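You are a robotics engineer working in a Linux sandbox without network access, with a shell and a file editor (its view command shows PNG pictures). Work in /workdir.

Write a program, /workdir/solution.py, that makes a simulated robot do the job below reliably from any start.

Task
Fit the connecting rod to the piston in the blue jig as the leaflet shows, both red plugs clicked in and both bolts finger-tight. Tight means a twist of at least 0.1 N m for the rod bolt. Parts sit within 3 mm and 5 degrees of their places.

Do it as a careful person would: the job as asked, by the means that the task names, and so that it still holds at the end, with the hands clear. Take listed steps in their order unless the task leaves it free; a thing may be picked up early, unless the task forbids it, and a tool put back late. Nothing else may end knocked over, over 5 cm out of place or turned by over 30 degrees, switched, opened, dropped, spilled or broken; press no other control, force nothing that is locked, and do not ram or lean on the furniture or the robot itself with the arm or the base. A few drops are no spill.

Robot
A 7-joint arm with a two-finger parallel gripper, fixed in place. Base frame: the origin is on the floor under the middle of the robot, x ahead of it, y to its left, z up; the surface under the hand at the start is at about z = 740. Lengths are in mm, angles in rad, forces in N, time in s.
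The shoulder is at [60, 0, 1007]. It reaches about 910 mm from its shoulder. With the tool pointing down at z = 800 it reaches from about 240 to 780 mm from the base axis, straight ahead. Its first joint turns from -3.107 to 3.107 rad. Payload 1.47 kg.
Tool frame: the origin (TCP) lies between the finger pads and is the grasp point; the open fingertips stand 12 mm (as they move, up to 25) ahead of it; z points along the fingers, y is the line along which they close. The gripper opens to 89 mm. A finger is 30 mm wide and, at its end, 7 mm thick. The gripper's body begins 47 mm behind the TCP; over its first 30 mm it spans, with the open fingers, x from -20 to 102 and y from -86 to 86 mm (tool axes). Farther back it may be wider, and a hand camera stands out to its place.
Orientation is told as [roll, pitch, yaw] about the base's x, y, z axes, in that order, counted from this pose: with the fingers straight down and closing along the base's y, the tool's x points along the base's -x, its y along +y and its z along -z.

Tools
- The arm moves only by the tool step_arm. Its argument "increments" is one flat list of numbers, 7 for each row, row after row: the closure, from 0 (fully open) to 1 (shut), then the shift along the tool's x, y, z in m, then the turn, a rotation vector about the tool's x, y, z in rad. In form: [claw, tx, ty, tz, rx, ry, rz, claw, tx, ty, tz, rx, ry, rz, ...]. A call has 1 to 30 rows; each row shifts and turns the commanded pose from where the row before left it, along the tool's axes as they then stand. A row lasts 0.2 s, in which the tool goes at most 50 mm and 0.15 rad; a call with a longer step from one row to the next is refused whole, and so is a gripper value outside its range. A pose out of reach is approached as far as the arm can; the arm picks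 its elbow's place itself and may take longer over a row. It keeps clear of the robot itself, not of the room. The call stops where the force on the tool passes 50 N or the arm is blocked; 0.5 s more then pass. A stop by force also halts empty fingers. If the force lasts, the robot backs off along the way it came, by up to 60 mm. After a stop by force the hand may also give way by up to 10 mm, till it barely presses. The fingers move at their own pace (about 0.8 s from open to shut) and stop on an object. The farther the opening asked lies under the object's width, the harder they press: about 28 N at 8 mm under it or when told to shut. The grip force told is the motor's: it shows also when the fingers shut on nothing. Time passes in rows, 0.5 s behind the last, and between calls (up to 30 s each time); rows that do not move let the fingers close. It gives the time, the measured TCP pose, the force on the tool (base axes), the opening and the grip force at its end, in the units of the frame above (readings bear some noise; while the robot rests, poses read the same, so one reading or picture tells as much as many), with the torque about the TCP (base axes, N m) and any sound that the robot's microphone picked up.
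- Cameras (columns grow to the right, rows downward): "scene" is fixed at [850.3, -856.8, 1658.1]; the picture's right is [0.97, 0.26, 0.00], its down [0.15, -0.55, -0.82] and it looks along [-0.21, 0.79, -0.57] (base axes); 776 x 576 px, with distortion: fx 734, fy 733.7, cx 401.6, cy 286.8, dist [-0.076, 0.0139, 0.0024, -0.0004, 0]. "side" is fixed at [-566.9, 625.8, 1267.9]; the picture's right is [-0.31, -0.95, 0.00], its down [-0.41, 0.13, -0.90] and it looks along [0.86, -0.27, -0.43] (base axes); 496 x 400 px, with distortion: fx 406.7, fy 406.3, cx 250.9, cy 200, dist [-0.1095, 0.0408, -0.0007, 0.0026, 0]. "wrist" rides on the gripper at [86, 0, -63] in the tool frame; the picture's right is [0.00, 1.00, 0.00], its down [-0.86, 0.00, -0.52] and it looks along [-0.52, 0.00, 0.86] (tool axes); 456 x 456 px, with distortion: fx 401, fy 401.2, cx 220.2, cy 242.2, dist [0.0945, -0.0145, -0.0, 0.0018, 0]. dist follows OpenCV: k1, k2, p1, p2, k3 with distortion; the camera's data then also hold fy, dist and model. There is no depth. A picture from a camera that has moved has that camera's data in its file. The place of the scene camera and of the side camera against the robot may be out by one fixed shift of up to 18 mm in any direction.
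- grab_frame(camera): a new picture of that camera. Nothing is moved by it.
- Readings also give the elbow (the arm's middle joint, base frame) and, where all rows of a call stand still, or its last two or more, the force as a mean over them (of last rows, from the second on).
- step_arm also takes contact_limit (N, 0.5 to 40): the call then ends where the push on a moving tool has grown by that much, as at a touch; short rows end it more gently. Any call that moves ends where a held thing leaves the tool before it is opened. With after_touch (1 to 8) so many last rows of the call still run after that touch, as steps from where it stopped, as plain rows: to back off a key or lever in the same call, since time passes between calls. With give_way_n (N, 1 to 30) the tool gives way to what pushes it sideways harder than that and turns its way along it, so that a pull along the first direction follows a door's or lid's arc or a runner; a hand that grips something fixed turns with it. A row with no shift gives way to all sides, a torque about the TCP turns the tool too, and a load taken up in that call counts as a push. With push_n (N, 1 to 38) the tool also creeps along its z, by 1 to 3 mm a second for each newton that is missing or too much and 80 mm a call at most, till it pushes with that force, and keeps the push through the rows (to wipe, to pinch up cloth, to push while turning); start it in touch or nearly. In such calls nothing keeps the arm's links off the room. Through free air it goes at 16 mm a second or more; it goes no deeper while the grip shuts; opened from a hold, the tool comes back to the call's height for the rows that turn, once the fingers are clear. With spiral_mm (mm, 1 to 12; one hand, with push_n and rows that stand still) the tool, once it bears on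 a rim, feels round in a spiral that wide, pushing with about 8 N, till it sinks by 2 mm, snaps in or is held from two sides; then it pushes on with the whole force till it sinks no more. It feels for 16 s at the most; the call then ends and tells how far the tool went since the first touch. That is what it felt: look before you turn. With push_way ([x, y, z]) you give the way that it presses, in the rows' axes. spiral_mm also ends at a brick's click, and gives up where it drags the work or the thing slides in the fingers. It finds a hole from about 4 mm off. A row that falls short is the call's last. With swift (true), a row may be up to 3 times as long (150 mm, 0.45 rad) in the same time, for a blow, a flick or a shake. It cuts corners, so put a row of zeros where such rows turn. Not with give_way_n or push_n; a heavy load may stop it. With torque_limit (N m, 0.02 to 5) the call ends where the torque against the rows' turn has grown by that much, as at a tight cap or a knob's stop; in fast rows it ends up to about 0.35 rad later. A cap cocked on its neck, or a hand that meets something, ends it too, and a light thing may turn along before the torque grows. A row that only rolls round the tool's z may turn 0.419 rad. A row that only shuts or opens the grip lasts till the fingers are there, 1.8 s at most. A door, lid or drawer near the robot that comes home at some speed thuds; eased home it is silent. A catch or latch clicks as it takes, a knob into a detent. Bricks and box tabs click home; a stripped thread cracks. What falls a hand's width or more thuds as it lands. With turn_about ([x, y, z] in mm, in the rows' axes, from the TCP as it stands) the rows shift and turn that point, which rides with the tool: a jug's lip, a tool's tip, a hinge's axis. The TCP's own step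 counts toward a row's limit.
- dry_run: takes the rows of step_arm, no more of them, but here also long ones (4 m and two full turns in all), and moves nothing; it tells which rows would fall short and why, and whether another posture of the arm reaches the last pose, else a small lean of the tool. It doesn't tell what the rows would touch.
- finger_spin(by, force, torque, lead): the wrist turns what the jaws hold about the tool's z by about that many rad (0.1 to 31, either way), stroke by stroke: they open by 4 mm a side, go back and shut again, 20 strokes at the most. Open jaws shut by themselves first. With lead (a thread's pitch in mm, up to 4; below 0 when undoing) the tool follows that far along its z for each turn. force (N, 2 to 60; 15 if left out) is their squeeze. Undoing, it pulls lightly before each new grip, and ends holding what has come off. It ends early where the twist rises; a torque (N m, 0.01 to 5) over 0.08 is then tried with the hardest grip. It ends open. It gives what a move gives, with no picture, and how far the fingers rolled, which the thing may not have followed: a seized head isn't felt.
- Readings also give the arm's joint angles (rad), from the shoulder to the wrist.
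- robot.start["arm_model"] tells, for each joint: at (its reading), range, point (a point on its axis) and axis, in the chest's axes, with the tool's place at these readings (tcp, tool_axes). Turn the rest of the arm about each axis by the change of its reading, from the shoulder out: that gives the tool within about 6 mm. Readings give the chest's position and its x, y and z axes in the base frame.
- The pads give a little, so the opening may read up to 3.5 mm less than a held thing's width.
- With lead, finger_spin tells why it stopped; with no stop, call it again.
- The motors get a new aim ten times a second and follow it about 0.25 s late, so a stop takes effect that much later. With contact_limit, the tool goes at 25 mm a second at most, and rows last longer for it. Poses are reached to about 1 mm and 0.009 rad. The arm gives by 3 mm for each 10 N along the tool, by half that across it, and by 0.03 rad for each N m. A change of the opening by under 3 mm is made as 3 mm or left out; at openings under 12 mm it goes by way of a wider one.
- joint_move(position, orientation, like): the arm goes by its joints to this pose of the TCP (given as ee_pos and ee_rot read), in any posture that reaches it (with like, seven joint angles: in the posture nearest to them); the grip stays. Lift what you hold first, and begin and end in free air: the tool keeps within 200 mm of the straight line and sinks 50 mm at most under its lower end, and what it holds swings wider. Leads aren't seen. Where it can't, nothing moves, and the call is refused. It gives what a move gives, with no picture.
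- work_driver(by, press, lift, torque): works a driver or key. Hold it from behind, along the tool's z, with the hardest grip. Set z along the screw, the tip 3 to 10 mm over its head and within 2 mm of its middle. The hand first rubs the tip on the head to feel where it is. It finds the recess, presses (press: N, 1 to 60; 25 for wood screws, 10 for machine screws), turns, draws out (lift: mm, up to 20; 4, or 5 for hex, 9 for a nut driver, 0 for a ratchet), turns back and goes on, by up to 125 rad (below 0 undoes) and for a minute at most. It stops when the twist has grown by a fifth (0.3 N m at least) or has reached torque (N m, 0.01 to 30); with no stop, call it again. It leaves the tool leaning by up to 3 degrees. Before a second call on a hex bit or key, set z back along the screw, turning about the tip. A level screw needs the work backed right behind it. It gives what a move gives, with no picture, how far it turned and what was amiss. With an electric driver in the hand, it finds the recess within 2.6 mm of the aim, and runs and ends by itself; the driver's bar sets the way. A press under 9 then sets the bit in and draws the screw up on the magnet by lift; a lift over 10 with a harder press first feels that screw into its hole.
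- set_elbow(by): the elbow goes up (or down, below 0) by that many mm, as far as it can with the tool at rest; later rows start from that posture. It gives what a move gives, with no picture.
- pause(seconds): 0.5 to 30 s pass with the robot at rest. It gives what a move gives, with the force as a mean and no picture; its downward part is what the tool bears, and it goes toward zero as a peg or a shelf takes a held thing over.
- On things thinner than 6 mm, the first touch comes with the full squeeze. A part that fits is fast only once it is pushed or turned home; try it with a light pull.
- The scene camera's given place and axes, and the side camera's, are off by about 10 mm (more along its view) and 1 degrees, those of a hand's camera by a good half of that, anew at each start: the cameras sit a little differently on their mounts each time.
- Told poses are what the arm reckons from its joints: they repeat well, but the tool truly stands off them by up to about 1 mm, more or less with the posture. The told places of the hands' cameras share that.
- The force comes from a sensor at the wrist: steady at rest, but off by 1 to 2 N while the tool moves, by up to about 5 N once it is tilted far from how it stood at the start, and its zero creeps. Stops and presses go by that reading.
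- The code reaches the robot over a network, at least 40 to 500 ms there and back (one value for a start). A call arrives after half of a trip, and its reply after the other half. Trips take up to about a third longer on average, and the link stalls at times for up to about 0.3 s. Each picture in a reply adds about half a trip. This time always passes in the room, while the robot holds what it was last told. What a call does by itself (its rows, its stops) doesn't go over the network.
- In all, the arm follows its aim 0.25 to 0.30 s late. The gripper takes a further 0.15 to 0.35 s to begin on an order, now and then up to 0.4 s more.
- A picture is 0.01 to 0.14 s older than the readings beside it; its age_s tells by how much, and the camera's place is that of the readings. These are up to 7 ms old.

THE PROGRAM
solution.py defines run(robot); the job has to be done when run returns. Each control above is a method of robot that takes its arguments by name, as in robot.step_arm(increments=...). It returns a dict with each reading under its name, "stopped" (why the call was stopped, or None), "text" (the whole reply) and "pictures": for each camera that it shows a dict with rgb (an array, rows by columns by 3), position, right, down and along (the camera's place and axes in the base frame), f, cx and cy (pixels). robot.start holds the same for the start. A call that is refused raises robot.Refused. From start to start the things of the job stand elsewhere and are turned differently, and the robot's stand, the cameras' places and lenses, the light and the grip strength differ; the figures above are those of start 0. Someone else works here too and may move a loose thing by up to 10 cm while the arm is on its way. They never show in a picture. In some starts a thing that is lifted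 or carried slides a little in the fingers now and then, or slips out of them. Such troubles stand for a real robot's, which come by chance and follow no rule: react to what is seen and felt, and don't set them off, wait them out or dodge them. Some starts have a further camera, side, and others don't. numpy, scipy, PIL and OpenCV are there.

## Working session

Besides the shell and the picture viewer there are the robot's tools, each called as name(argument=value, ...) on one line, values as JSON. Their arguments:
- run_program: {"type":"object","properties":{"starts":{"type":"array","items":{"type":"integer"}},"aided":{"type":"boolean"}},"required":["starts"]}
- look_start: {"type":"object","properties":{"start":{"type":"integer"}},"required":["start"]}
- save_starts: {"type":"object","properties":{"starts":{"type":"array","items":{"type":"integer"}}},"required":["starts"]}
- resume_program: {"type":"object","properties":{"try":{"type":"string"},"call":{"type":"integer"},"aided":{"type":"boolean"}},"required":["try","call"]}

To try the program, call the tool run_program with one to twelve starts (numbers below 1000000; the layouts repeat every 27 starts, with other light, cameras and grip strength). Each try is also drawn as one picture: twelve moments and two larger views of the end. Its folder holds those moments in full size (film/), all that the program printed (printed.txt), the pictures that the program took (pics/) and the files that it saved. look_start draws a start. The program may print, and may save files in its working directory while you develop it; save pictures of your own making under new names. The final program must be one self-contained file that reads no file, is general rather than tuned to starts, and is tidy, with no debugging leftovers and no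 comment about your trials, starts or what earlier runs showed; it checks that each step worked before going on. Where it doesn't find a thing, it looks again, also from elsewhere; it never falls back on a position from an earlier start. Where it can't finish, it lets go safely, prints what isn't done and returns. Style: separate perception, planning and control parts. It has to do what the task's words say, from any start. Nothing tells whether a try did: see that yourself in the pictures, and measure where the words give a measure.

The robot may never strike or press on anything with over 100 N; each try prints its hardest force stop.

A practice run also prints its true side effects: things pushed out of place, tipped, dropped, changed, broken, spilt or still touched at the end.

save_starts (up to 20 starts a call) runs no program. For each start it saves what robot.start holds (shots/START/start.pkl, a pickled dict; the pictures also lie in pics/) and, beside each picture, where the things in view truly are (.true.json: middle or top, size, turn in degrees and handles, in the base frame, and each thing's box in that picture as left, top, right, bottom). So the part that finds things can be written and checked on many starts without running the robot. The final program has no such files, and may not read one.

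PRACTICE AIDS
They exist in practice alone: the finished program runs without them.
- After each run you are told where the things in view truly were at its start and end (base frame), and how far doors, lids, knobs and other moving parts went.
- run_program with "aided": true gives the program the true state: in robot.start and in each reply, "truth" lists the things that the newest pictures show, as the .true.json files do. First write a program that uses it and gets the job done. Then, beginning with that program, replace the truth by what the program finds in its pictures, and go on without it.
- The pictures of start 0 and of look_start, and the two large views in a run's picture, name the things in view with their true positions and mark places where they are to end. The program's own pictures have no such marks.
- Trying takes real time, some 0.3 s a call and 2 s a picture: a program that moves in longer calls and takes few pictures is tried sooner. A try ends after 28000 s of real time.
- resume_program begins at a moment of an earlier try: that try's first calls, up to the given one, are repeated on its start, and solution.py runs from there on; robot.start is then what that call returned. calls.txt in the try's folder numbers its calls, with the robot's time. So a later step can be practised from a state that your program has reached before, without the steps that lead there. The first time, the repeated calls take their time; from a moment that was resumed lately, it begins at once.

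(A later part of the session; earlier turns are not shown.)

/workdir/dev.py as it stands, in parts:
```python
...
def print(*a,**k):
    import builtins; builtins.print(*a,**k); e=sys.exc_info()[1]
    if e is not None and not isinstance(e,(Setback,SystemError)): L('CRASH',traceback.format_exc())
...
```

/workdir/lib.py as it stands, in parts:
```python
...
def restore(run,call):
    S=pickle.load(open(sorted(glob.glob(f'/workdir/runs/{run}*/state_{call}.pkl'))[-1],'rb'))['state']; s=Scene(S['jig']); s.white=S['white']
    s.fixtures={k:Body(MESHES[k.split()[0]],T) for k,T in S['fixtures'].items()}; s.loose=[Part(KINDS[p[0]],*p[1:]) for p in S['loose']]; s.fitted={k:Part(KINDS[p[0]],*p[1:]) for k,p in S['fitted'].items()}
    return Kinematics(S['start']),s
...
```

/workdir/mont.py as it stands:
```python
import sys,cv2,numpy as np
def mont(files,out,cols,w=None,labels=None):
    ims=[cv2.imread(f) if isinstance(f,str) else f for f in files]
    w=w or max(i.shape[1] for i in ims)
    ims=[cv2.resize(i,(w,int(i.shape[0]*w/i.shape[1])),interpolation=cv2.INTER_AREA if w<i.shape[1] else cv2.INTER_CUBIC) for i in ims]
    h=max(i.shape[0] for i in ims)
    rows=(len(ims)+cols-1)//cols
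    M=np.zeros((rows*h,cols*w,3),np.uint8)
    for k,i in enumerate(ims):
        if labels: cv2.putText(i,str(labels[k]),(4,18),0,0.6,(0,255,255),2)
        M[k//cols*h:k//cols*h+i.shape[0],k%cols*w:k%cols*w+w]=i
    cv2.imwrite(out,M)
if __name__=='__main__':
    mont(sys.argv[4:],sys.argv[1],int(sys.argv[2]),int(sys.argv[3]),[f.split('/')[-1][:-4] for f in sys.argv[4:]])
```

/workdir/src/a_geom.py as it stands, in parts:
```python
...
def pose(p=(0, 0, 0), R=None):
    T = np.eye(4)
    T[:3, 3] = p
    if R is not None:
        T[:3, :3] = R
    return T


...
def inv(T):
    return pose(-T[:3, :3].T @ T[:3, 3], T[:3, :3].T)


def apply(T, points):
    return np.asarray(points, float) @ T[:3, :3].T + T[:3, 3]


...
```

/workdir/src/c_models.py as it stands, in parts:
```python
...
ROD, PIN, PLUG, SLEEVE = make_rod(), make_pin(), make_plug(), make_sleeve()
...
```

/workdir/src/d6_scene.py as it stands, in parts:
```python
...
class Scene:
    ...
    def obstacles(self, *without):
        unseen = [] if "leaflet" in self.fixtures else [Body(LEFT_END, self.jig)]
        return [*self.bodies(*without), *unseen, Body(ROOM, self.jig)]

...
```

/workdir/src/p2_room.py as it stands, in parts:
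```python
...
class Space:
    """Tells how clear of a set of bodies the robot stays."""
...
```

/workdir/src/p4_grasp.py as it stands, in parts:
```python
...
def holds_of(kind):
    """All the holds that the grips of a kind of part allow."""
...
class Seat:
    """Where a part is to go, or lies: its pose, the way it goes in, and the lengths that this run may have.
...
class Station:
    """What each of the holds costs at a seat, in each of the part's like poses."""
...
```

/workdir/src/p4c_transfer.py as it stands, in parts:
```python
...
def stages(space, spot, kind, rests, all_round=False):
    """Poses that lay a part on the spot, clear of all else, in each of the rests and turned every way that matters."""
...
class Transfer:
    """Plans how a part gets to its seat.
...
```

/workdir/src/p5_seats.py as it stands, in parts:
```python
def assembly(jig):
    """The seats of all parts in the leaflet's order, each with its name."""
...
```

```bash
cd /workdir; cat src/p4b_rough.py src/p4c_transfer.py; cat slips.py | head -30
```

```text
NOSE = 20 * Z
ROD_END = Mesh([lathe([(0, -12), (18.2, -12), (18.2, 12), (0, 12)], 32)], spacing=4)


def random_tools(point, nose, scatter, count=24000):
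    """Tool poses that point downward in any way, with the nose, a point in the tool's frame, about the point."""
    ways = DICE.normal(size=(count, 3))
    ways[:, 2] = -np.abs(ways[:, 2]) - 0.25 * np.hypot(ways[:, 0], ways[:, 1])
    z, y = unit(ways), unit(np.cross(ways, DICE.normal(size=(count, 3))))
    poses = np.tile(np.eye(4), (count, 1, 1))
    poses[:, :3, :3] = np.stack([np.cross(y, z), y, z], 2)
    offsets = DICE.uniform(-1, 1, (count, 3)) * scatter * np.where(DICE.random((count, 1)) < 0.5, [1, 0, 1], 1)
    poses[:, :3, 3] = point + np.einsum("nij,nj->ni", poses[:, :3, :3], offsets - nose)
    return poses


def climb(space, poses, nose, judge, rounds=60):
    """Tool poses without a fault, found by bettering the given ones at random; judge gives faults and costs."""
    kinematics = space.kinematics

    def rate(poses, q, reached):
        faults, costs = judge(poses)
        beyond = shortfall(q, kinematics.low + kinematics.ABOVE_LOW + 0.05) + shortfall(
            -q, kinematics.BELOW_HIGH + 0.05 - kinematics.high)
        room = space.of_arm(q, 15)
        faults = faults + 0.3 * shortfall(room, 4) + 30 * beyond.sum(1) + 50 * ~reached
        return faults, 3 * (faults > 0) + faults + 0.3 * (costs + kinematics.strain(q) + 0.03 * (15 - room))

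    poses = poses[kinematics.in_reach(poses)]
    if len(poses) < 100:
        return poses[:0]
    poses = poses[np.argsort(np.concatenate([judge(some)[0] for some in np.array_split(poses, 10)]))[:1500]]
    q, reached = kinematics.solve(poses)
    faults, scores = rate(poses, q, reached)
    for keep, size in zip(np.geomspace(400, 50, rounds).astype(int), np.geomspace(1, 0.15, rounds)):
        best, brood = np.argsort(scores)[:keep], 1200 // keep
        poses, q, faults, scores = poses[best], q[best], faults[best], scores[best]
        parents = np.repeat(np.arange(len(best)), brood)
        steps = DICE.normal(size=(len(parents), 6)) * size * DICE.uniform(0.2, 1.3, (len(parents), 1))
        tried = poses[parents]
        tried[:, :3, 3] += tried[:, :3, :3] @ nose + steps[:, :3] * [4, 4, 1.5]
        tried[:, :3, :3] = turn(0.13 * steps[:, 3:]) @ tried[:, :3, :3]
        tried[:, :3, 3] -= tried[:, :3, :3] @ nose
        tried_q, reached = kinematics.refine(tried, q[parents], 8)
        tried_faults, tried_scores = rate(tried, tried_q, reached)
        child = np.argmin(tried_scores.reshape(-1, brood), axis=1) + np.arange(len(best)) * brood
        better = tried_scores[child] < scores
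        for old, new in ((poses, tried), (q, tried_q), (faults, tried_faults), (scores, tried_scores)):
            old[better] = new[child[better]]
    order = np.argsort(scores)
    return poses[order[faults[order] == 0]]


def crowding(space, poses, openings, with_bulk=True):
    """Faults and costs of the hand's nearness to things, each pose with its own opening."""
    faults, costs = np.zeros(len(poses)), np.zeros(len(poses))
    for opening in np.unique(openings):
        index = np.flatnonzero(openings == opening)
        room = space.of_blades(poses[index], float(opening), 2.5)
        faults[index] += shortfall(room, 0.7)
        costs[index] += 0.4 * (2.5 - room)
        for balls in bulk(float(opening)) if with_bulk else ():
            room = balls.clearance(poses[index], space.bodies, 8)
            faults[index] += 0.5 * shortfall(room, 2.6)
            costs[index] += 0.03 * (8 - room) ** 2
    return faults, costs


def pinch(space, part, poses):
    """How jaws at the poses would close on the part: faults, costs, the width held and the opening needed."""
    points = apply(part.T, thinned(part.mesh.points, part.mesh.radius / 14)).astype(np.float32)
    axes, origins = poses[:, :3, :3].astype(np.float32), poses[:, None, :3, 3].astype(np.float32)
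    x, y, z = np.moveaxis((points - origins) @ axes, 2, 0)
    tips = np.array([fingertip(min(2 * half + 4, 88)) for half in np.abs(y).max(1)], np.float32)[:, None]
    inside = np.minimum(np.minimum(15 - np.abs(x), tips - z), z - tips + 40)
    faults, ends, middles, spreads = np.zeros(len(poses)), [], [], 0
    for side in (y, -y):
        firm = side - np.maximum(2.5 - inside, 0)
        outmost = firm.max(1, keepdims=True)
        ends.append(np.max(side - 10 * np.maximum(-1.5 - inside, 0), axis=1))
        faults += shortfall(outmost[:, 0], ends[-1] - 0.3) + shortfall(inside.max(1), 3.5)
        weights = np.exp((firm - outmost) / 0.5)
        weights /= weights.sum(1, keepdims=True)
        middles.append(np.stack([np.sum(weights * x, 1), np.sum(weights * z, 1)], 1))
        spreads += np.sqrt(np.sum(weights * ((x - middles[-1][:, :1]) ** 2 + (z - middles[-1][:, 1:]) ** 2), 1))
    width, opening = np.clip(ends[0] + ends[1], 1, 88), 2 * np.maximum(*ends) + 4
    skew = np.maximum(np.linalg.norm(middles[0] - middles[1], axis=1) - 0.7 * spreads, 0) / width
    middle = np.einsum("ni,nij->nj", part.middle - poses[:, :3, 3], poses[:, :3, :3])
    lever = np.linalg.norm(middle[:, ::2] - (middles[0] + middles[1]) / 2, axis=1)
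    centred = np.tile(shifted(part.T, 2 * Z), (len(poses), 1, 1))
    centred[:, :3, 3] += poses[:, :3, 1] * (ends[1] - ends[0])[:, None] / 2
    faults += shortfall(load_of(part.kind, np.eye(4)).clearance(centred, space.bodies, 1), -1)
    faults += shortfall(5, centred[:, 2, 3] - part.T[2, 3]) + 10 * shortfall(0.7, skew)
    faults += 0.3 * shortfall(86, opening) + 0.3 * shortfall(width, 5)
    costs = 2.5 * skew + 8 * shortfall(0.3, skew) + 0.03 * lever + 0.04 * np.abs(ends[0] - ends[1]) + 0.15 * shortfall(spreads, 6)
    return faults, costs, 4 * np.floor(width / 4), np.clip(4 * np.ceil(opening / 4), 12, 88)


def rough_holds(space, part):
    """Holds that take the part from where it lies in any way at all."""
    beside = Space(space.kinematics, [*space.bodies, part])

    def judge(poses):
        faults, costs, widths, openings = pinch(space, part, poses)
        (f1, c1), (f2, c2) = crowding(beside, poses, openings), crowding(space, poses, widths, False)
        return faults + f1 + f2, costs + c1 + c2 + 1.2 * (1 + poses[:, 2, 2])

    poses = climb(space, random_tools(part.middle, NOSE, [15, 38, 5]), NOSE, judge)
    if not len(poses):
        return ()
    _, costs, _, openings = pinch(space, part, poses)
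    return Holds(inv(part.T) @ poses, openings - 4, costs, np.arange(len(poses)))


def aslant(tool):
    """Whether jaws that shut at this pose are apt to squeeze a part out along the bench."""
    return abs(tool[2, 1]) > math.sin(rad(20)) or -tool[2, 2] < math.cos(rad(58))


def roomier_shifts(space, part):
    """Level shifts, the best first, along which the part can slide to where it is easier to take."""
    kind, holds, kinematics = part.kind, holds_of(part.kind), space.kinematics
    tools = (upright(part) @ kind.alike @ holds.T[:, None]).reshape(-1, 4, 4)
    tools = DICE.permutation(tools[(tools[:, 2, 2] < -0.4) & (tools[:, 2, 3] > part.middle[2])])[:4000]
    nearer = shifted(tools, 120 * level(heading(kinematics.shoulder - part.middle)))
    tools = tools[np.isfinite(space.postures(tools)[1]) | np.isfinite(space.postures(nearer)[1])]
    hand, skin, opening = bulk(24.0), load_of(kind, np.eye(4)), float(np.median(holds.width)) + 5

    def ease(by):
        there = shifted(tools, by)
        rooms = [3 * space.of_blades(there, opening, 5), *(balls.clearance(there, space.bodies, 15) for balls in hand)]
        return np.mean(np.sort(np.min([*rooms, 0.5 * kinematics.slack(there)], axis=0))[-5:])

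    found, now = [], ease(0 * Z) if len(tools) else np.inf
    for bearing, length in grid(span(0, 345, 15), (15, 30, 55, 90, 125)):
        by = length * level(rad(bearing))
        path = shifted(np.tile(part.T, (16, 1, 1)), np.linspace(by / 16, 1.1 * by, 16) + 2 * Z)
        if skin.clearance(path, space.bodies, 1).min() > -0.5 and len(tools):
            found.append((ease(by) - now, by))
    return [by for gain, by in sorted(found, key=lambda pair: -pair[0]) if gain > 1.5]


def within_grasp(space, part, by=0.0):
    """Whether one of the grips that are known for the part could get at it, were it shifted so far."""
    return np.isfinite(Station(space, Seat(part.kind, shifted(upright(part), by)), holds_of(part.kind)).least).any()


def is_stuck(space, part):
    """Whether neither a known grip nor a good choice of upright rough holds could take the part where it lies."""
    if not part.lying or within_grasp(space, part):
        return False
    holds, enough = rough_holds(space, part), 10 if part.kind.lathed else 40
    return len(holds) < enough or sum(not aslant(tool) for tool in part.T @ holds.T) < enough


class Fingertips:
    """Pushes with the fingers; half of a push is of use too."""

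    load, nose, shortest, firm, sway = None, NOSE, 0.0, 2.3, 3

    def __init__(self, opening):
        self.opening, self.bodies = opening, fingers(np.eye(4), opening)

    def starts(self, part, way):
        return random_tools(part.middle - 10 * way, self.nose, [15, 3 + 0.6 * self.opening, 8], 10000)

    def crowding(self, space, poses):
        return crowding(space, poses, np.full(len(poses), self.opening))


class RodEnd(Fingertips):
    """Pushes with the small end of the rod, which reaches where the fingers cannot."""

    shortest, firm, sway = 0.8, 3.0, 7

    def __init__(self, hold, opening):
        end = Body(ROD_END, inv(hold) @ pose((0, 0, PIN_HEIGHT - SPLIT_HEIGHT)) @ Z_TO_X)
        self.opening, self.bodies, self.nose = opening, [end], end.middle
        self.load, self.up = load_of(ROD, hold), inv(hold)[:3, 2]

    def starts(self, part, way):
        poses = random_tools(part.middle - 26 * way + 14 * Z, self.nose, [6, 6, 6], 20000)
        return poses[poses[:, 2, :3] @ self.up > 0.6]

    def crowding(self, space, poses):
        faults, costs = super().crowding(space, poses)
        room = self.load.clearance(shifted(poses, 4 * Z), space.bodies, 7)
        slant = np.arccos(np.clip(poses[:, 2, :3] @ self.up, -1, 1))
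        faults += shortfall(room, 4) + shortfall(self.load.clearance(poses, space.bodies, 3), 2.5)
        height = (poses[:, :3, :3] @ self.nose + poses[:, :3, 3])[:, 2] - BENCH_HEIGHT
        return faults + 10 * shortfall(rad(45), slant), costs + 0.5 * (7 - room) + 2 * slant ** 2 + height


def plan_shove(space, part, shifts, pushers):
    """A straight move of one of the pushers that moves the part by one of the shifts, or None.

    It is given as the pusher, the tool's pose and posture at the start, and the shift.
    """
    skin, tried = apply(part.T, thinned(part.mesh.points, part.mesh.radius / 8)), []

    def bite(pusher, poses):
        local = (skin - poses[:, None, :3, 3]) @ poses[:, :3, :3]
        return -np.min([body.mesh.distance(apply(inv(body.T), local), 12).min(1) for body in pusher.bodies], axis=0)

    def judge(poses, pusher, by):
        way, sway = unit(by), pusher.sway * np.cross(unit(by), Z)
        needed = max(17 * way, pusher.shortest * by, key=np.linalg.norm)
        faults, costs = np.mean([pusher.crowding(space, shifted(poses, share * needed)) for share in (0, 0.5, 1)], 0)
        onward = sum(pusher.crowding(space, shifted(poses, share * by))[0] for share in (0.7, 1.05))
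        bites = np.min([bite(pusher, shifted(poses, (6 + pusher.sway) * way + side * sway)) for side in (1, -1)], 0)
        faults = 2 * faults + shortfall(-bite(pusher, poses), pusher.sway - 1) + shortfall(bites, pusher.firm)
        return faults, costs - bites + np.sqrt(onward)

    def unlike_the_others(by):
        return all(np.linalg.norm(by - other) > 0.4 * np.linalg.norm(other) for other in tried)

    for by in itertools.islice(filter(unlike_the_others, shifts), 3):
        tried.append(by)
        for pusher in pushers:
            way, length = unit(by), np.linalg.norm(by) + pusher.sway
            poses = climb(space, pusher.starts(part, way), pusher.nose, lambda poses: judge(poses, pusher, by), 40)[:10]
            starts = [(T, q) for T, q, cost in zip(poses, *space.postures(poses)) if np.isfinite(cost)]
            for run, (T, q) in itertools.product(np.arange(length, max(14, pusher.shortest * length), -3), starts):
                if space.line(q, T, shifted(T, run * way), pusher.opening, pusher.load) is not None:
                    return pusher, T, q, run * way
    return None


def clear_spots(space, jig, radius):
    """Places on the bench, the roomiest first, where a part can be set down to take it anew."""
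    places = grid(span(-300, 560, 20), span(BENCH[0, 1] + max(radius + 10, 45), BENCH[1, 1] - 70, 15), [0])
    spots, things = apply(jig, places), [body for body in space.bodies if body.mesh is not ROOM]

    def room_at(height, cap):
        return np.min([body.mesh.distance(apply(inv(body.T), spots + Z * height), cap) for body in things], axis=0)

    reach = np.linalg.norm((spots - space.kinematics.shoulder)[:, :2], axis=1)
    merit = (room_at(15, 70) / 70 + np.minimum(room_at(130, 170), WALL - places[:, 1]) / 170 - np.abs(reach - 470) / 250
             + np.minimum(places[:, 1] - BENCH[0, 1], 100) / 120 + np.minimum(BENCH[1, 0] - places[:, 0], 150) / 200)
    merit[room_at(8, 80) < min(radius, 50) + 10] = -np.inf
    while np.isfinite(merit.max()):
        spot = spots[np.argmax(merit)]
        yield spot
        merit[np.linalg.norm(spots - spot, axis=1) < 90] = -np.inf


def stages(space, spot, kind, rests, all_round=False):
    """Poses that lay a part on the spot, clear of all else, in each of the rests and turned every way that matters."""
    skin = load_of(kind, np.eye(4))
    for rest, yaw in itertools.product(rests, span(0, 330, 30)):
        if all_round or abs(rest[2, 2]) < 0.99 or yaw < (1 if kind.lathed else 180):
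            T = spin(Z, rad(yaw)) @ rest
            T = shifted(T, spot - [*apply(T, kind.mesh.middle)[:2], apply(T, kind.mesh.corners)[:, 2].min()])
            if skin.clearance(shifted(T, 6 * Z)[None], space.bodies, 5)[0] > 4:
                yield T


class Transfer:
    """Plans how a part gets to its seat.

    A plan is the visit that picks the part up and the seat to bring it to: its own, or one on the bench
    from which it can be taken in a better way. The bolder the plan, the more the choice is left to chance.
    """

    REGRASP_COST, DEAD_END_COST = 2.0, 30.0

    def __init__(self, space, jig, part, seat, boldness):
        self.space, self.part, self.boldness, self.holds = space, part, boldness, holds_of(part.kind)
        self.spots = list(itertools.islice(clear_spots(space, jig, part.mesh.radius), 4))
        self.place = self._station(seat)
        self.to_place = self.holds.cost + self.place.least
        self.has_way_in = np.isfinite(self.to_place.min())
        self.laying = [(drop, spread, 0.15 * drop + extra) for drop in part.kind.drops
                       for spread, extra in ((13, 0), (7, 0.6), (4, 1.2))]

    def _station(self, seat):
        station = Station(self.space, seat, self.holds)
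        station.cost += self.boldness * DICE.random((self.holds.family.max() + 1, len(station.alike)))[self.holds.family]
        return station

    def by_grips(self):
        """A plan with the grips that are known for the kind of part, or None."""
        kind, holds = self.part.kind, self.holds
        pick = self._station(Seat(kind, upright(self.part), runs=(165, 60, 14) if kind is ROD else (45, 14)))
        best, visits = cheapest([pick, self.place], holds.cost)
        plan, to_pick = visits and (visits[0], self.place.seat), holds.cost + pick.least
        if not np.isfinite(to_pick.min()) or best < self.REGRASP_COST + 0.5 * to_pick.min() + self.to_place.min():
            return plan
        if plan and kind is ROD:
            return plan
        first = Station(self.space, pick.seat, holds[holds.best_of_each_family(to_pick)])
        cost, staged = self._by_way_of_bench(first, kind.rests, best, self._few(self.to_place), options=self.laying)
        if cost > self.DEAD_END_COST and not kind.lathed:
            first = Station(self.space, pick.seat, holds[np.isfinite(to_pick)])
            staged = self._by_way_of_bench(first, kind.rests, cost, self._in_two_steps(), options=self.laying)[1] or staged
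        return staged or plan

    def anyhow(self):
        """A plan with any hold that gets the part out of a tight place, or None."""
        part, holds = self.part, rough_holds(self.space, self.part)
        if not len(holds):
            return None
        source = Seat(part.kind, part.T, runs=(45, 14, 5), options=[(0, 4, 0)], steepest=rad(100))
        return self._by_way_of_bench(Station(self.space, source, holds, AS_IT_IS), [pose(R=part.T[:3, :3])], np.inf,
                                     self._few(self.to_place), options=[(0, 4, 0), (3, 4, 1), (7, 4, 2)],
                                     steepest=rad(100))[1]

    def _few(self, costs):
        """The best hold of each family, at these costs."""
        return Holds(self.holds.T, self.holds.width, costs)[self.holds.best_of_each_family(costs)]

    def _from_stage(self, T, holds):
        """The least cost of taking the part from where it is laid at T, and on to its seat, with one of the holds."""
        return self.REGRASP_COST + np.min(Station(self.space, Seat(self.part.kind, T), holds).least + holds.cost)

    def _in_two_steps(self):
        """The holds, with their costs, that bring the part to its seat at once or by way of the bench."""
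        kind, holds, costs, direct = self.part.kind, self.holds, self.to_place, self._few(self.to_place)
        for T in (T for spot in self.spots[:1] for T in stages(self.space, spot, kind, kind.rests)):
            onward = self._from_stage(T, direct)
            if np.isfinite(onward):
                laid = Station(self.space, Seat(kind, T, options=self.laying), holds).least
                costs = np.minimum(costs, onward + 0.5 * (holds.cost + laid))
        return Holds(holds.T, holds.width, costs)[np.isfinite(costs)]

    def _by_way_of_bench(self, first, rests, best, second, **manner):
        """The cost and the plan with a hold of the first station, a rest and a second hold; or best and None."""
        space, kind, plan = self.space, self.part.kind, None
        for spot in self.spots:
            for T in stages(space, spot, kind, rests, first.alike is AS_IT_IS):
                there = Station(space, Seat(kind, T, **manner), first.holds, first.alike)
                if np.isfinite(there.least).any():
                    dead_end = self.DEAD_END_COST if T[2, :3] @ upright(self.part)[2, :3] > 0.9 else np.inf
                    onward = min(self._from_stage(T, second), dead_end) + self.boldness * DICE.random()
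                    if onward + 0.5 * np.min(there.least + first.least + first.holds.cost) < best:
                        cost, visits = cheapest([first, there], first.holds.cost)
                        if onward + 0.5 * cost < best:
                            best, plan = onward + 0.5 * cost, (visits[0], there.seat)
            if best < second.cost.min() + 7 or len(second) > 400 and best < self.DEAD_END_COST:
                break
        return best, plan
import sys,glob,re
for pat in sys.argv[1:]:
  for f in sorted(glob.glob(f'/workdir/runs/{pat}*/log.txt')):
    o=[];cur=''
    for l in open(f):
        l=l.strip()
        if l.startswith('=='): cur=''.join(w[:2] for w in l.split()[1:3] if w.isalpha())
        if l.startswith('picked'): o.append(cur)
        if 'did not come up' in l: o.append(cur+'!LIFT')
        if l.startswith('!!!') and ('left the tool' in l or 'slipped' in l): o[-1]+='!DROP'
        m=re.match(r'pads (\S+) \[\s*(\S+)\s+(\S+)\s*\] (\S+) deg',l)
        if m and o and float(m[1])>.3 and (max(abs(float(m[2])),abs(float(m[3])))>2.3 or abs(float(m[4]))>3.5): o[-1]+='(%s,%s,%s)'%m.groups()[1:]
    print(f.split('/')[-2],' '.join(o))
```

```bash
cd /workdir; python slips.py 04 05 06 | cut -c1-200 | tail -70; cat lib.py | head -60
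```

```text
040_start8 frbo
041_start8 
042_start8 
043_start8 
044_start13 ro
044_start15 ro
044_start16 ro
044_start18 ro
044_start9 ro
045_start13 ro pi ripl lepl resl resl frsl losh co upsh ca rebo(0.4,-2.6,-10.5) frbo
045_start15 ro pi pi ripl lepl resl(0.2,-0.6,5.6) frsl(-0.,0.6,-7.0) losh losh losh!LIFT losh co upsh ca!DROP ca rebo frbo
045_start16 ro pi ripl lepl resl frsl losh losh losh co co(-8.1,5.,0.0) upsh upsh ca!DROP ca rebo(-2.2,0.5,-4.2) frbo(0.2,-0.8,7.2)
045_start18 ro pi ripl lepl resl frsl losh co(-6.3,5.,-22.9) upsh ca rebo frbo
045_start9 ro pi ripl lepl resl!DROP resl
046_start18 losh
047_start18 losh co upsh ca rebo frbo
048_start12 ro pi ripl lepl resl frsl losh losh co upsh ca rebo rebo frbo frbo
048_start14 ro pi ripl lepl resl frsl losh co upsh ca rebo(-0.6,-2.5,5.0) frbo
048_start17 
048_start19 ro pi ripl lepl resl resl frsl frsl losh co co upsh upsh ca rebo(0.2,-1.8,5.6) frbo
048_start20 
048_start21 ro pi pi ripl lepl resl frsl losh losh co upsh ca rebo rebo frbo frbo
048_start22 
048_start23 ro!DROP ro ro(5.4,-0.3,-0.0) pi ripl lepl resl frsl losh co co upsh ca rebo frbo
049_start14 
050_start14 frbo
051_start17 ro pi!DROP pi ripl lepl lepl resl frsl losh co co upsh upsh ca ca!LIFT ca!LIFT ca rebo rebo frbo frbo
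051_start20 ro(1.,5.7,0.7) pi ripl lepl resl frsl losh co upsh ca rebo frbo!DROP frbo(1.2,-2.2,9.3)
051_start22 ro pi pi ripl lepl resl frsl losh co upsh ca rebo(-0.3,-0.3,5.1) frbo(-0.4,-1.2,5.3)
051_start24 ro pi pi ripl lepl resl frsl losh losh co
052_start14 
053_start22 
054_start22 
055_start22 frbo(1.1,-3.8,8.5)
056_start22 frbo(-0.3,-1.6,5.8)
057_start10 ro pi ripl lepl resl frsl frsl!DROP frsl losh co co upsh ca rebo
057_start24 ro pi pi ripl lepl resl frsl!DROP
057_start25 
057_start26 ro pi ripl lepl resl frsl losh!DROP!DROP losh losh losh losh losh losh losh losh losh losh losh losh losh losh losh losh losh losh
058_start64 ro pi ripl(-3.2,-0.9,-3.1) lepl resl resl frsl losh co co(0.3,5.9,0.0) upsh ca rebo frbo frbo
058_start78 ro pi pi ripl lepl resl frsl losh losh co upsh ca rebo(-0.2,-1.4,5.8) frbo frbo
058_start79 ro pi ripl lepl resl frsl losh co upsh ca rebo!DROP rebo frbo frbo!DROP frbo
058_start80 ro(1.7,6.1,-1.1)(-6.4,2.2,-5.2)!DROP!DROP ro ro ro ro ro ro!DROP ro ro ro ro ro ro ro ro ro ro
059_start107 ro pi ripl lepl resl frsl losh losh losh co co upsh ca rebo frbo frbo(0.1,0.2,3.9)
059_start108 ro pi ripl lepl resl
059_start109 ro pi ripl lepl resl frsl losh losh co upsh ca rebo rebo rebo frbo
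059_start110 ro pi ripl lepl resl frsl losh co upsh ca rebo frbo(0.5,-2.1,-8.3)
060_start111 ro pi ripl lepl resl frsl losh co co upsh ca rebo frbo(0.8,-1.8,7.7)
060_start112 ro pi ripl lepl resl frsl losh co upsh ca rebo(0.8,-2.1,7.2) frbo frbo
060_start114 ro pi ripl lepl resl frsl!DROP frsl losh co upsh ca rebo rebo frbo frbo(2.7,0.2,7.2)
060_start119 ro pi pi ripl lepl resl frsl losh losh co upsh ca rebo frbo frbo
061_start113 ro!LIFT ro!LIFT ro pi ripl lepl resl frsl losh co upsh ca rebo rebo rebo frbo
061_start115 ro pi ripl lepl resl frsl(0.7,0.2,5.0) losh co upsh ca rebo rebo frbo frbo(-0.,-0.6,5.5)
061_start116 ro ro ro pi ripl lepl resl resl frsl losh co upsh ca ca rebo rebo frbo
061_start117 ro!LIFT ro(-22.8,2.,-24.1)!DROP
# offline development helpers
import time,json,pickle,sys,glob,os
ORDER=sorted(glob.glob('/workdir/src/*.py'))
exec(compile(''.join(open(n).read() for n in ORDER),'ALL','exec'))
exec(open('/workdir/truthlib.py').read())
from mont import mont
np.set_printoptions(precision=2,suppress=True,linewidth=170)
def views_of(f,D=np.eye(4)):
    V=[]
    for s in pickle.load(open(f,'rb')):
        if 'wrist' in s['pictures']:
            d=s['pose']; v=View(s['pictures']['wrist'],pose(d['ee_pos'],Rotation.from_euler('xyz',d['ee_rot']).as_matrix()@TOOL_DOWN),d['opening']); v.T=v.told@D; v.tag=s.get('tag'); V.append(v)
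    return V
def bgr(v,g=.75): return np.clip(255*(v.rgb[...,::-1]/255.)**g,0,255).astype(np.uint8)
def overlay(v,bodies,others=(),size=640,crop=True,pad=12,draw=True):
    os_=[Outline(v,b,[*others,*[x for x in bodies if x is not b]]) for b in bodies]
    uv=np.concatenate([o.uv for o in os_]) if crop else np.array([[pad,pad],v.size-pad])
    if not len(uv): uv=np.array([[pad,pad],v.size-pad])
    c=(uv.min(0)+uv.max(0))/2; r=(uv.max(0)-uv.min(0)).max()/2+pad; s=size/(2*r)
    g=-1 if v.T[2,1]>0 else 1
    M=np.array([[g*s,0,size/2-g*s*c[0]],[0,g*s,size/2-g*s*c[1]]])
    im=cv2.warpAffine(bgr(v),M,(size,size),flags=cv2.INTER_CUBIC)
    if draw:
      for o in os_:
        for p in o.uv@M[:,:2].T+M[:,2]: cv2.circle(im,(int(p[0]*8),int(p[1]*8)),7,(0,255,0),-1,cv2.LINE_AA,3)
    return im
def load(run):
    f=sorted(glob.glob(f'/workdir/runs/{run}*/shots.pkl'))[-1]; d=pickle.load(open(f,'rb')); V=[]
    for s in d['shots']:
        v=View({**s['lens'],'rgb':cv2.imdecode(s['jpg'],1)},s['tool'],s['opening']); v.T=v.told@d.get('mount',s['mount']); v.tag=s['tag']; v.truth=s.get('truth'); V.append(v)
    return d,V
KINDS={k.name:k for k in STOCK}
def scene_of(st):
    J,F,P=pickle.load(open(f'/workdir/v/scene_{st}.pkl','rb')); M={'stand':STAND,'wide board':WIDE_BOARD,'narrow board':NARROW_BOARD,'leaflet':LEAFLET}
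    fixed={n:Body(M[n],T) for n,T in F.items()}; fixed.update(jig=Body(JIG,J),piston=Body(PISTON,J),room=Body(ROOM,J))
    parts=[Part(KINDS[n],T) for n,T in P if apply(inv(J),T[:3,3])[0]>-400 and apply(inv(J),T[:3,3])[0]<610][:11]+[Part(ROD,F['stand']@pose([0,0,STAND_HEIGHT]))]
    for p in parts:
        T=laid_down(p,J[2,3],rad(25),3.5)
        if T is not None: p.T,p.lying=T,True
    return Kinematics(pickle.load(open(f'/workdir/shots/{st}/start.pkl','rb'))),J,fixed,parts
def desc(T,jig):
    L=inv(jig)@T; return 'tilt %2.0f lean %3.0f cam %4.0f'%(np.degrees(np.arccos(np.clip(-L[2,2],-1,1))),np.degrees(np.arcsin(L[2,1])),np.degrees(heading(L[:3,0])))
def state_at(st,name):
    K,jig,fixed,parts=scene_of(st); done=[]
    for n,seat in assembly(jig).items():
        c=[p for p in parts if p.kind is seat.kind]
        if seat.kind is SHELL: c.sort(key=lambda p:-p.T[2,2]*seat.T[2,2])
        if seat.kind is PLUG: c.sort(key=lambda p:-p.T[:3,2]@seat.T[:3,2])
        parts.remove(c[0])
        if n==name: return jig,Space(K,[*fixed.values(),*parts,*done]),c[0],seat
        done.append(Part(seat.kind,seat.T))
def plan_transfer(space,jig,part,seat,b):
    t=Transfer(space,jig,part,seat,b); return t.has_way_in and (t.by_grips() or t.anyhow())
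MESHES={'jig':JIG,'piston':PISTON,'stand':STAND,'wide':WIDE_BOARD,'narrow':NARROW_BOARD,'leaflet':LEAFLET}
def restore(run,call):
    S=pickle.load(open(sorted(glob.glob(f'/workdir/runs/{run}*/state_{call}.pkl'))[-1],'rb'))['state']; s=Scene(S['jig']); s.white=S['white']
    s.fixtures={k:Body(MESHES[k.split()[0]],T) for k,T in S['fixtures'].items()}; s.loose=[Part(KINDS[p[0]],*p[1:]) for p in S['loose']]; s.fitted={k:Part(KINDS[p[0]],*p[1:]) for k,p in S['fitted'].items()}
    return Kinematics(S['start']),s
def nearest_piece(bodies,T,op,J):
    o=[]
```

```bash
cd /workdir; grep -v "confirm True \(plug\|core\|pin\|sleeve\|cap\|shell\|bolt\)" runs/058_start80/log.txt | cut -c1-210 | head -90
```

```text
cal [ 0.1  0.  -0.1] r[ 0.  -0.   0.3] mount [-4.6  0.6 -2.5] r[-0.5 -0.3  0.4] 20
fixtures stand [158.  -8.] wide board [-206.   15.] narrow board [287. -12.] leaflet [-582.   -4.] 3s
cal [-0.1  0.1 -0.3] r[0. 0. 0.] mount [-4.6  0.3 -2.3] r[-0.5 -0.3  0.4] 25
fixtures stand [158.  -8.] wide board [-206.   15.] narrow board [287. -12.] leaflet [-582.   -4.] 3s
review 25 new: plug [-204.8   -4.7   27.1] z[1.   0.04 0.  ] 0.43; core [156.9 126.9  28.1] lying 0.47; plug [ 280.8 -102.6   24. ] z[-0.98  0.13  0.14] 0.33; pin [ -57.4 -145.9   13.7] lying 0.49; cap [459.8 -
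== rod 0.0 [c92 p24] clock 146 real 216 cpu 66
  confirm True rod [157.7  -8.4 168.1] z[0. 0. 1.] 0.62 by 0.4 mm 0.2 deg [c100 p26]
  plan ('[157.7  -8.4 161.5] tilt 0 lean -0 cam 88', 'w 24.0 op 37', '') 1s
  picked op 24.1 refit 0.2 mm 0.0 deg [c110 p28]
  upright 23 core [156.9 126.9  28.1] lying 0.47 19s
  pads 0.59 [-0.   0.1] -0.0 deg true [ 1.  1. -0.] tilt 0 p29
  SHOVE core [156.9 126.9  28.1] lying 0.47 ('[128.6  93.5 147. ] tilt 16 lean -15 cam 24', 24.0, array([60., 16.])) 49s
  true_up 3.4 0.008 -> 3.4 0.009
  pads 0.44 [1.7 6.1] -1.1 deg true [-4. -1.  1.] tilt 18 p30
  pads 0.48 [-6.4  2.2] -5.2 deg true [-4. -1.  2.] tilt 22 p31
  upright 50 bolt [-63.2 135.9   8.3] lying 0.39 19s
  upright 6 shell [  2.3 129.9  26.5] lying 0.52 25s
  pads 0.53 [-1.3 -1.6] 0.4 deg true [-0.  1.  0.] tilt 20 p32
  SHOVE shell [  2.3 129.9  26.5] lying 0.52 None 6s
  SHOVE shell [  2.3 129.9  26.5] lying 0.52 ('[ 25.5 107.6 143.9] tilt 41 lean 10 cam 174', 24.0, array([ 91., -25.])) 73s
  !!! the arm was stopped on its way (the held thing left the tool) [c128 p32]
  !!! the rod slipped out [c128 p32]
recover [141.3  49.  266.3] F[-0.1  0.2 -0.2] op 0.0 the held thing left the tool; the commanded p [c128 p32]
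search None None
  fixtures stand [158.  -8.] wide board [-205.   15.] narrow board [287. -12.] leaflet [-582.   -4.] 3s
    confirm False bolt [-63.2 135.9   8.3] lying 0.39 by 0.0 mm 0.0 deg [c183 p48]
    confirm False shell [  2.3 129.9  26.5] lying 0.52 by 0.0 mm 0.0 deg [c183 p48]
    confirm False rod [158.4  -8.5 168.3] z[ 0. -0.  1.] 0.00 by 0.0 mm 0.0 deg [c183 p48]
  review 16 new: rod [-52.3 104.7  53.5] z[-0.96 -0.12  0.26] 0.53; shell [394.7   4.8  -0.1] lying 0.68 doubts [[-69.0, 101.0], [255.0, -100.0], [378.0, -1.0], [450.0, -106.0], [-186.0, -4.0], [432.0, -49.0], 
    confirm True rod [-52.  105.   53.3] z[-0.96 -0.12  0.26] 0.55 by 0.6 mm 0.3 deg [c195 p51]
  review 3 new: shell [-45.8 104.6  26.5] lying 0.53; bolt [-63.1 136.1   8.3] lying 0.39 doubts [] lacking [] 6s [c195 p51]
== rod 0.5 [c195 p51] clock 469 real 823 cpu 350
  confirm True rod [-52.  104.9  53. ] z[-0.96 -0.11  0.26] 0.52 by 0.5 mm 0.4 deg [c204 p53]
  plan None 0s
  ROUGH ('[ 32.6 107.3  57.5] tilt 34 lean -18 cam 10', 'w 20.0 op 24', 'STAGE [ 608.2 -101.3   52.8]') 36s
  SHOVE rod [-52.  104.9  53. ] z[-0.96 -0.11  0.26] 0.52 None 0s
  picked op 15.9 refit 1.5 mm 0.1 deg [c214 p55]
  route LJJ 2s
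  carried [534.3 -59.9  56.6] tilt 34 lean -18 cam 160 gap 0 op 24.0 [c217 p55]
  touch 4 [533.5 -59.5  64.2] F[-0.   0.  -2.2] op 15.9 the force on the tool changed by as much as w to go 12.7 [c219 p55]
  advanced short 7.6 [533.5 -59.5  64.2] F[-0.   0.  -2.2] op 15.9 the force on the tool changed by as much as w [c219 p55]
  left [520.6 -38.5 101.7] F[0.1 0.2 0. ] op 23.5  [c221 p55]
  confirm False rod [ 607.2 -101.1   60.4] z[ 0.89 -0.38  0.26] 1.00 by 0.0 mm 0.0 deg [c228 p57]
  search rod [539.1 -71.6  40.8]
    review 6 new: rod [ 595.9 -119.3   50.5] z[ 0.84 -0.49  0.24] 0.58 doubts [[408.0, -7.0], [486.0, -67.0], [591.0, -130.0], [462.0, -49.0]] lacking [] 42s [c247 p63]
  confirm True rod [ 596.1 -119.2   50.4] z[ 0.84 -0.49  0.24] 0.58 by 0.2 mm 0.2 deg [c254 p65]
  plan None 2s
  ROUGH ('[531.1 -81.8  41.1] tilt 5 lean 0 cam 151', 'w 20.0 op 24', 'STAGE [634.6  63.   50.3]') 21s
  SHOVE rod [ 596.1 -119.2   50.4] z[ 0.84 -0.49  0.24] 0.58 None 0s
  picked op 15.7 refit 0.3 mm 0.0 deg [c264 p67]
  carried [559.8  62.9  41. ] tilt 5 lean 0 cam -179 gap 0 op 24.0 [c265 p67]
  touch 4 [560.5  63.   82.8] F[-0.4 -0.1 -2. ] op 15.1 the force on the tool changed by as much as w to go 27.8 [c266 p67]
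  advanced short 41.8 [560.5  63.   82.8] F[-0.4 -0.1 -2. ] op 15.1 the force on the tool changed by as much as w [c266 p67]
  !!! something is in the way of the rod [c267 p67]
recover [560.2  62.7  85.1] F[-0.1 -0.1 -4. ] op 15.1  [c267 p67]
touch 4 [531.7 -81.4  82.5] F[ 0.2  0.4 -2.2] op 14.5 the force on the tool changed by as much as w to go 27.3 [c270 p67]
advanced short 41.3 [531.7 -81.4  82.5] F[ 0.2  0.4 -2.2] op 14.5 the force on the tool changed by as much as w [c270 p67]
!!! something is in the way of the rod [c271 p67]
recover [531.5 -81.9  85.2] F[-0.   0.3 -4. ] op 14.5  [c271 p67]
touch 4 [531.8 -81.4  82.2] F[-0.4 -0.1 -2.2] op 14.5 the force on the tool changed by as much as w to go 27.0 [c273 p67]
advanced short 41.0 [531.8 -81.4  82.2] F[-0.4 -0.1 -2.2] op 14.5 the force on the tool changed by as much as w [c273 p67]
!!! something is in the way of the rod [c274 p67]
recover [531.8 -82.1  86.1] F[ 0.2  0.4 -4. ] op 14.5  [c274 p67]
search None None
  fixtures stand [159.  -8.] wide board [-205.   15.] narrow board [287. -12.] leaflet [-582.   -4.] 4s
    confirm False rod [158.5  -8.4 168.2] z[-0. -0.  1.] 0.00 by 0.0 mm 0.0 deg [c333 p83]
  review 16 new: rod [ 578.5 -106.9   50.6] z[ 0.85 -0.47  0.24] 0.55 doubts [[591.0, -109.0], [255.0, -100.0], [-186.0, -4.0]] lacking [] 16s [c333 p83]
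== rod 2.0 [c333 p83] clock 773 real 1154 cpu 482
  confirm True rod [ 578.3 -107.1   50.3] z[ 0.85 -0.48  0.24] 0.59 by 0.3 mm 0.3 deg [c339 p85]
  plan None 2s
  ROUGH ('[510.9 -69.   55. ] tilt 0 lean -0 cam -28', 'w 20.0 op 24', 'STAGE [624.2 100.9  50.6]') 23s
  picked op 15.9 refit 0.5 mm 0.0 deg [c348 p87]
  carried [557.8  61.5  55.6] tilt 0 lean -0 cam 32 gap 0 op 24.0 [c349 p87]
  touch 4 [558.2  61.6  59.4] F[-0.1 -0.2 -2.2] op 15.9 the force on the tool changed by as much as w to go 8.8 [c351 p87]
  advanced short 3.8 [558.2  61.6  59.4] F[-0.1 -0.2 -2.2] op 15.9 the force on the tool changed by as much as w [c351 p87]
  left [558.5  61.5 104.5] F[ 0.1 -0.1 -0.3] op 23.5  [c353 p87]
  confirm True rod [621.2 101.4  51.1] z[0.82 0.52 0.24] 0.56 by 4.2 mm 1.7 deg [c361 p89]
  plan None 0s
  ROUGH ('[555.7  60.2  42. ] tilt 7 lean 2 cam 33', 'w 20.0 op 24', 'STAGE [594.6 129.   50.7]') 20s
  picked op 15.9 refit 0.6 mm 0.4 deg [c372 p91]
  carried [558.4  60.4  42.1] tilt 7 lean 2 cam 63 gap 0 op 24.0 [c374 p91]
  touch 4 [558.9  61.2  42.5] F[ 0.3  0.4 -2. ] op 15.9 the force on the tool changed by as much as w to go 5.5 [c376 p91]
  advanced short 0.4 [558.9  61.2  42.5] F[ 0.3  0.4 -2. ] op 15.9 the force on the tool changed by as much as w [c376 p91]
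  left [554.6  56.4  87.5] F[-0.1 -0.1 -0. ] op 23.5  [c378 p91]
  confirm True rod [595.4 130.2  50.4] z[0.45 0.86 0.24] 0.51 by 1.0 mm 0.5 deg [c384 p93]
  plan None 0s
  ROUGH ('[560.7  63.5  40.9] tilt 7 lean 1 cam 65', 'w 20.0 op 24', 'STAGE [413.9  52.3  50.8]') 21s
  picked op 15.9 refit 0.1 mm 0.3 deg [c393 p95]
  carried [480.6  17.6  41.3] tilt 7 lean 1 cam 155 gap 0 op 24.0 [c395 p95]
  touch 4 [480.7  18.3  41.1] F[ 0.6  0.4 -2.8] op 15.9 the force on the tool changed by as much as w to go 4.9 [c397 p95]
```

```bash
cd /workdir; grep -n "def upright" -A22 src/*.py | cut -d- -f2- | cut -c1-170; grep -n "def laid_down" -A22 src/*.py | cut -d- -f2-| cut -c1-170; grep -n "def measured" -A22 src/*.py | cut -d- -f2-| cut -c1-170
```

```text
src/d2_fit.py:69:def upright(part):
70-    """The part's pose, turned about its own axis, if it has one, till its x points up or ahead."""
71-    if not part.kind.lathed:
72-        return part.T
73-    axis = part.T[:3, 2]
74-    return pose(part.T[:3, 3], frame_from(axis, np.cross(axis, Z) if abs(axis[2]) < 0.9 else Y))
75-
76-
77-def best_fit(kind, starts, views, others, freedom, reaches=(10, 5, 3, 2), pivot=None):
78-    """The part, fitted from each of the starting poses, that the views bear out best."""
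79-    parts = []
80-    for start, roll in itertools.product(starts, kind.rolls):
81-        own = freedom
82-        if kind.lathed:
83-            along = np.outer(*[np.concatenate([np.zeros(3), start[:3, 2]])] * 2)
84-            own = (np.eye(6) - along) @ freedom @ (np.eye(6) - along) + along * (0.1 if len(kind.rolls) > 1 else 1e-8)
85-        part = Part(kind, fitted(Part(kind, start @ roll), views, others, own, reaches, pivot))
86-        part.share, part.length = evidence(part, views, others)
87-        if kind.lathed:
88-            part.T = pose(part.T[:3, 3], frame_from(part.T[:3, 2], start[:3, 1]))
89-        parts.append(part)
90-    return max(parts, key=lambda part: part.share)
91-
src/d2_fit.py:97:def laid_down(part, bench, slant, slack):
98-    """The part's pose when set exactly on the bench or on a board, or None if it does not nearly lie so."""
99-    kind, T = part.kind, upright(part)
100-    up = min(((rest @ S)[2, :3] for rest in kind.rests for S in kind.alike), key=lambda up: angle_between(up, T[2, :3]))
101-    rested = stepped(part.T, np.concatenate([np.zeros(3), np.cross(T[:3, :3] @ up, Z)]), kind.mesh.middle)
102-    above = min(apply(rested, kind.mesh.corners)[:, 2].min() - bench - np.array([0, BOARD_TOP]), key=abs)
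103-    return shifted(rested, -Z * above) if angle_between(up, T[2, :3]) < slant and abs(above) < slack else None
104-
105-
106-def measured(part, views, others, bench, reaches=(8, 5, 3, 2)):
107-    """The part as the views show it: lying on a top, unless they clearly speak against that."""
108-    free = best_fit(part.kind, [part.T], views, others, LOOSE, reaches)
109-    starts = [T for T in (laid_down(start, bench, rad(20), 4.5) for start in (free, part)) if T is not None]
110-    if not starts:
111-        return free
112-    lying = best_fit(part.kind, starts, views, others, ON_TOP, (5, 3, 2))
113-    lying.lying = True
114-    return lying if lying.share > 0.86 * free.share - 0.04 * (part.kind is SLEEVE) else free
src/d2_fit.py:106:def measured(part, views, others, bench, reaches=(8, 5, 3, 2)):
107-    """The part as the views show it: lying on a top, unless they clearly speak against that."""
108-    free = best_fit(part.kind, [part.T], views, others, LOOSE, reaches)
109-    starts = [T for T in (laid_down(start, bench, rad(20), 4.5) for start in (free, part)) if T is not None]
110-    if not starts:
111-        return free
112-    lying = best_fit(part.kind, starts, views, others, ON_TOP, (5, 3, 2))
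113-    lying.lying = True
114-    return lying if lying.share > 0.86 * free.share - 0.04 * (part.kind is SLEEVE) else free
```

```bash
cd /workdir; export OMP_NUM_THREADS=1 OPENBLAS_NUM_THREADS=1; ls runs/058_start80/ | head -30; cat > t64.py <<'E'
from lib import *
K,s=restore('058_start80',333)
rod=[p for p in s.loose if p.kind is ROD][0]; J=s.jig
space=Space(K,s.obstacles(rod)); seat=assembly(J)['rod']
H=holds_of(ROD); print(len(H))
t=Transfer(space,J,rod,seat,0)
ok=np.isfinite(t.to_place)
for f in np.unique(H.family//20):
    m=(H.family//20==f)
    T=H.T[m][0]
    print(f,'w',H.width[m][0],'dir',T[:3,2].round(2),'n',m.sum(),'place ok',(m&ok).sum(),'best %.1f'%t.to_place[m].min())
print('shoulder',apply(inv(J),K.shoulder))
for spot in t.spots:
    print('spot',apply(inv(J),spot))
    for T in stages(space,spot,ROD,[pose(R=rod.T[:3,:3])],True):
        st=Station(space,Seat(ROD,T),H)
        print('  z',(J[:3,:3].T@T[:3,2]).round(2),'pick ok',np.isfinite(st.least).sum(),'both',np.isfinite(st.least+t.to_place).sum(),'%.1f'%(st.least+t.to_place).min())
    break
E
python t64.py
```

```text
calls.txt
film
film.png
log.txt
pics
printed.txt
shots.pkl
solution.py
state_195.pkl
state_333.pkl
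state_471.pkl
state_642.pkl
state_92.pkl
1600
0 w 24.0 dir [ 0.   -0.64 -0.77] n 43 place ok 0 best inf
1 w 24.0 dir [ 0.   -0.64 -0.77] n 43 place ok 0 best inf
2 w 24.0 dir [ 0.   -0.5  -0.87] n 43 place ok 0 best inf
3 w 24.0 dir [ 0.   -0.5  -0.87] n 43 place ok 0 best inf
4 w 24.0 dir [ 0.   -0.34 -0.94] n 44 place ok 0 best inf
5 w 24.0 dir [ 0.   -0.34 -0.94] n 44 place ok 0 best inf
6 w 24.0 dir [ 0.   -0.17 -0.98] n 47 place ok 7 best 2.3
7 w 24.0 dir [ 0.   -0.17 -0.98] n 47 place ok 7 best 2.3
8 w 24.0 dir [ 0.  0. -1.] n 48 place ok 20 best 0.7
9 w 24.0 dir [ 0.  0. -1.] n 48 place ok 20 best 0.7
10 w 24.0 dir [ 0.    0.17 -0.98] n 47 place ok 7 best 2.3
11 w 24.0 dir [ 0.    0.17 -0.98] n 47 place ok 7 best 2.3
12 w 24.0 dir [ 0.    0.34 -0.94] n 44 place ok 0 best inf
13 w 24.0 dir [ 0.    0.34 -0.94] n 44 place ok 0 best inf
14 w 24.0 dir [ 0.    0.5  -0.87] n 43 place ok 0 best inf
15 w 24.0 dir [ 0.    0.5  -0.87] n 43 place ok 0 best inf
16 w 24.0 dir [ 0.    0.64 -0.77] n 43 place ok 0 best inf
17 w 24.0 dir [ 0.    0.64 -0.77] n 43 place ok 0 best inf
18 w 27.5 dir [-0.5   0.   -0.87] n 7 place ok 0 best inf
19 w 27.5 dir [-0.5   0.   -0.87] n 7 place ok 0 best inf
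20 w 27.5 dir [-0.71  0.   -0.71] n 16 place ok 11 best 4.2
21 w 27.5 dir [-0.71  0.   -0.71] n 16 place ok 0 best inf
22 w 27.5 dir [-0.87  0.   -0.5 ] n 25 place ok 12 best 4.2
23 w 27.5 dir [-0.87  0.   -0.5 ] n 25 place ok 0 best inf
24 w 27.5 dir [-0.97  0.   -0.26] n 28 place ok 0 best inf
25 w 27.5 dir [-0.97  0.   -0.26] n 28 place ok 0 best inf
26 w 27.5 dir [-1.  0.  0.] n 29 place ok 0 best inf
27 w 27.5 dir [-1.  0.  0.] n 29 place ok 0 best inf
28 w 27.5 dir [-0.97  0.    0.26] n 30 place ok 0 best inf
29 w 27.5 dir [-0.97  0.    0.26] n 30 place ok 0 best inf
30 w 27.5 dir [-0.87  0.    0.5 ] n 29 place ok 0 best inf
31 w 27.5 dir [-0.87  0.    0.5 ] n 29 place ok 0 best inf
32 w 24.5 dir [-0.5   0.   -0.87] n 33 place ok 2 best 6.6
33 w 24.5 dir [-0.5   0.   -0.87] n 33 place ok 0 best inf
34 w 24.5 dir [-0.71  0.   -0.71] n 34 place ok 18 best 5.5
35 w 24.5 dir [-0.71  0.   -0.71] n 34 place ok 7 best 5.8
36 w 24.5 dir [-0.87  0.   -0.5 ] n 34 place ok 17 best 6.1
37 w 24.5 dir [-0.87  0.   -0.5 ] n 34 place ok 18 best 5.6
38 w 24.5 dir [-0.97  0.   -0.26] n 34 place ok 0 best inf
39 w 24.5 dir [-0.97  0.   -0.26] n 34 place ok 0 best inf
40 w 24.5 dir [-1.  0.  0.] n 35 place ok 0 best inf
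41 w 24.5 dir [-1.  0.  0.] n 35 place ok 0 best inf
42 w 24.5 dir [-0.97  0.    0.26] n 35 place ok 0 best inf
43 w 24.5 dir [-0.97  0.    0.26] n 35 place ok 0 best inf
44 w 24.5 dir [-0.87  0.    0.5 ] n 29 place ok 0 best inf
45 w 24.5 dir [-0.87  0.    0.5 ] n 29 place ok 0 best inf
shoulder [ 201.79 -493.65  266.18]
spot [480.    18.03   0.  ]
  z [ 0.85 -0.47  0.24] pick ok 520 both 0 inf
  z [0.83 0.5  0.24] pick ok 0 both 0 inf
  z [-0.01  0.97  0.24] pick ok 0 both 0 inf
  z [-0.5   0.83  0.24] pick ok 0 both 0 inf
  z [-0.85  0.47  0.24] pick ok 0 both 0 inf
  z [ 0.01 -0.97  0.24] pick ok 456 both 0 inf
  z [ 0.5  -0.83  0.24] pick ok 494 both 0 inf
```

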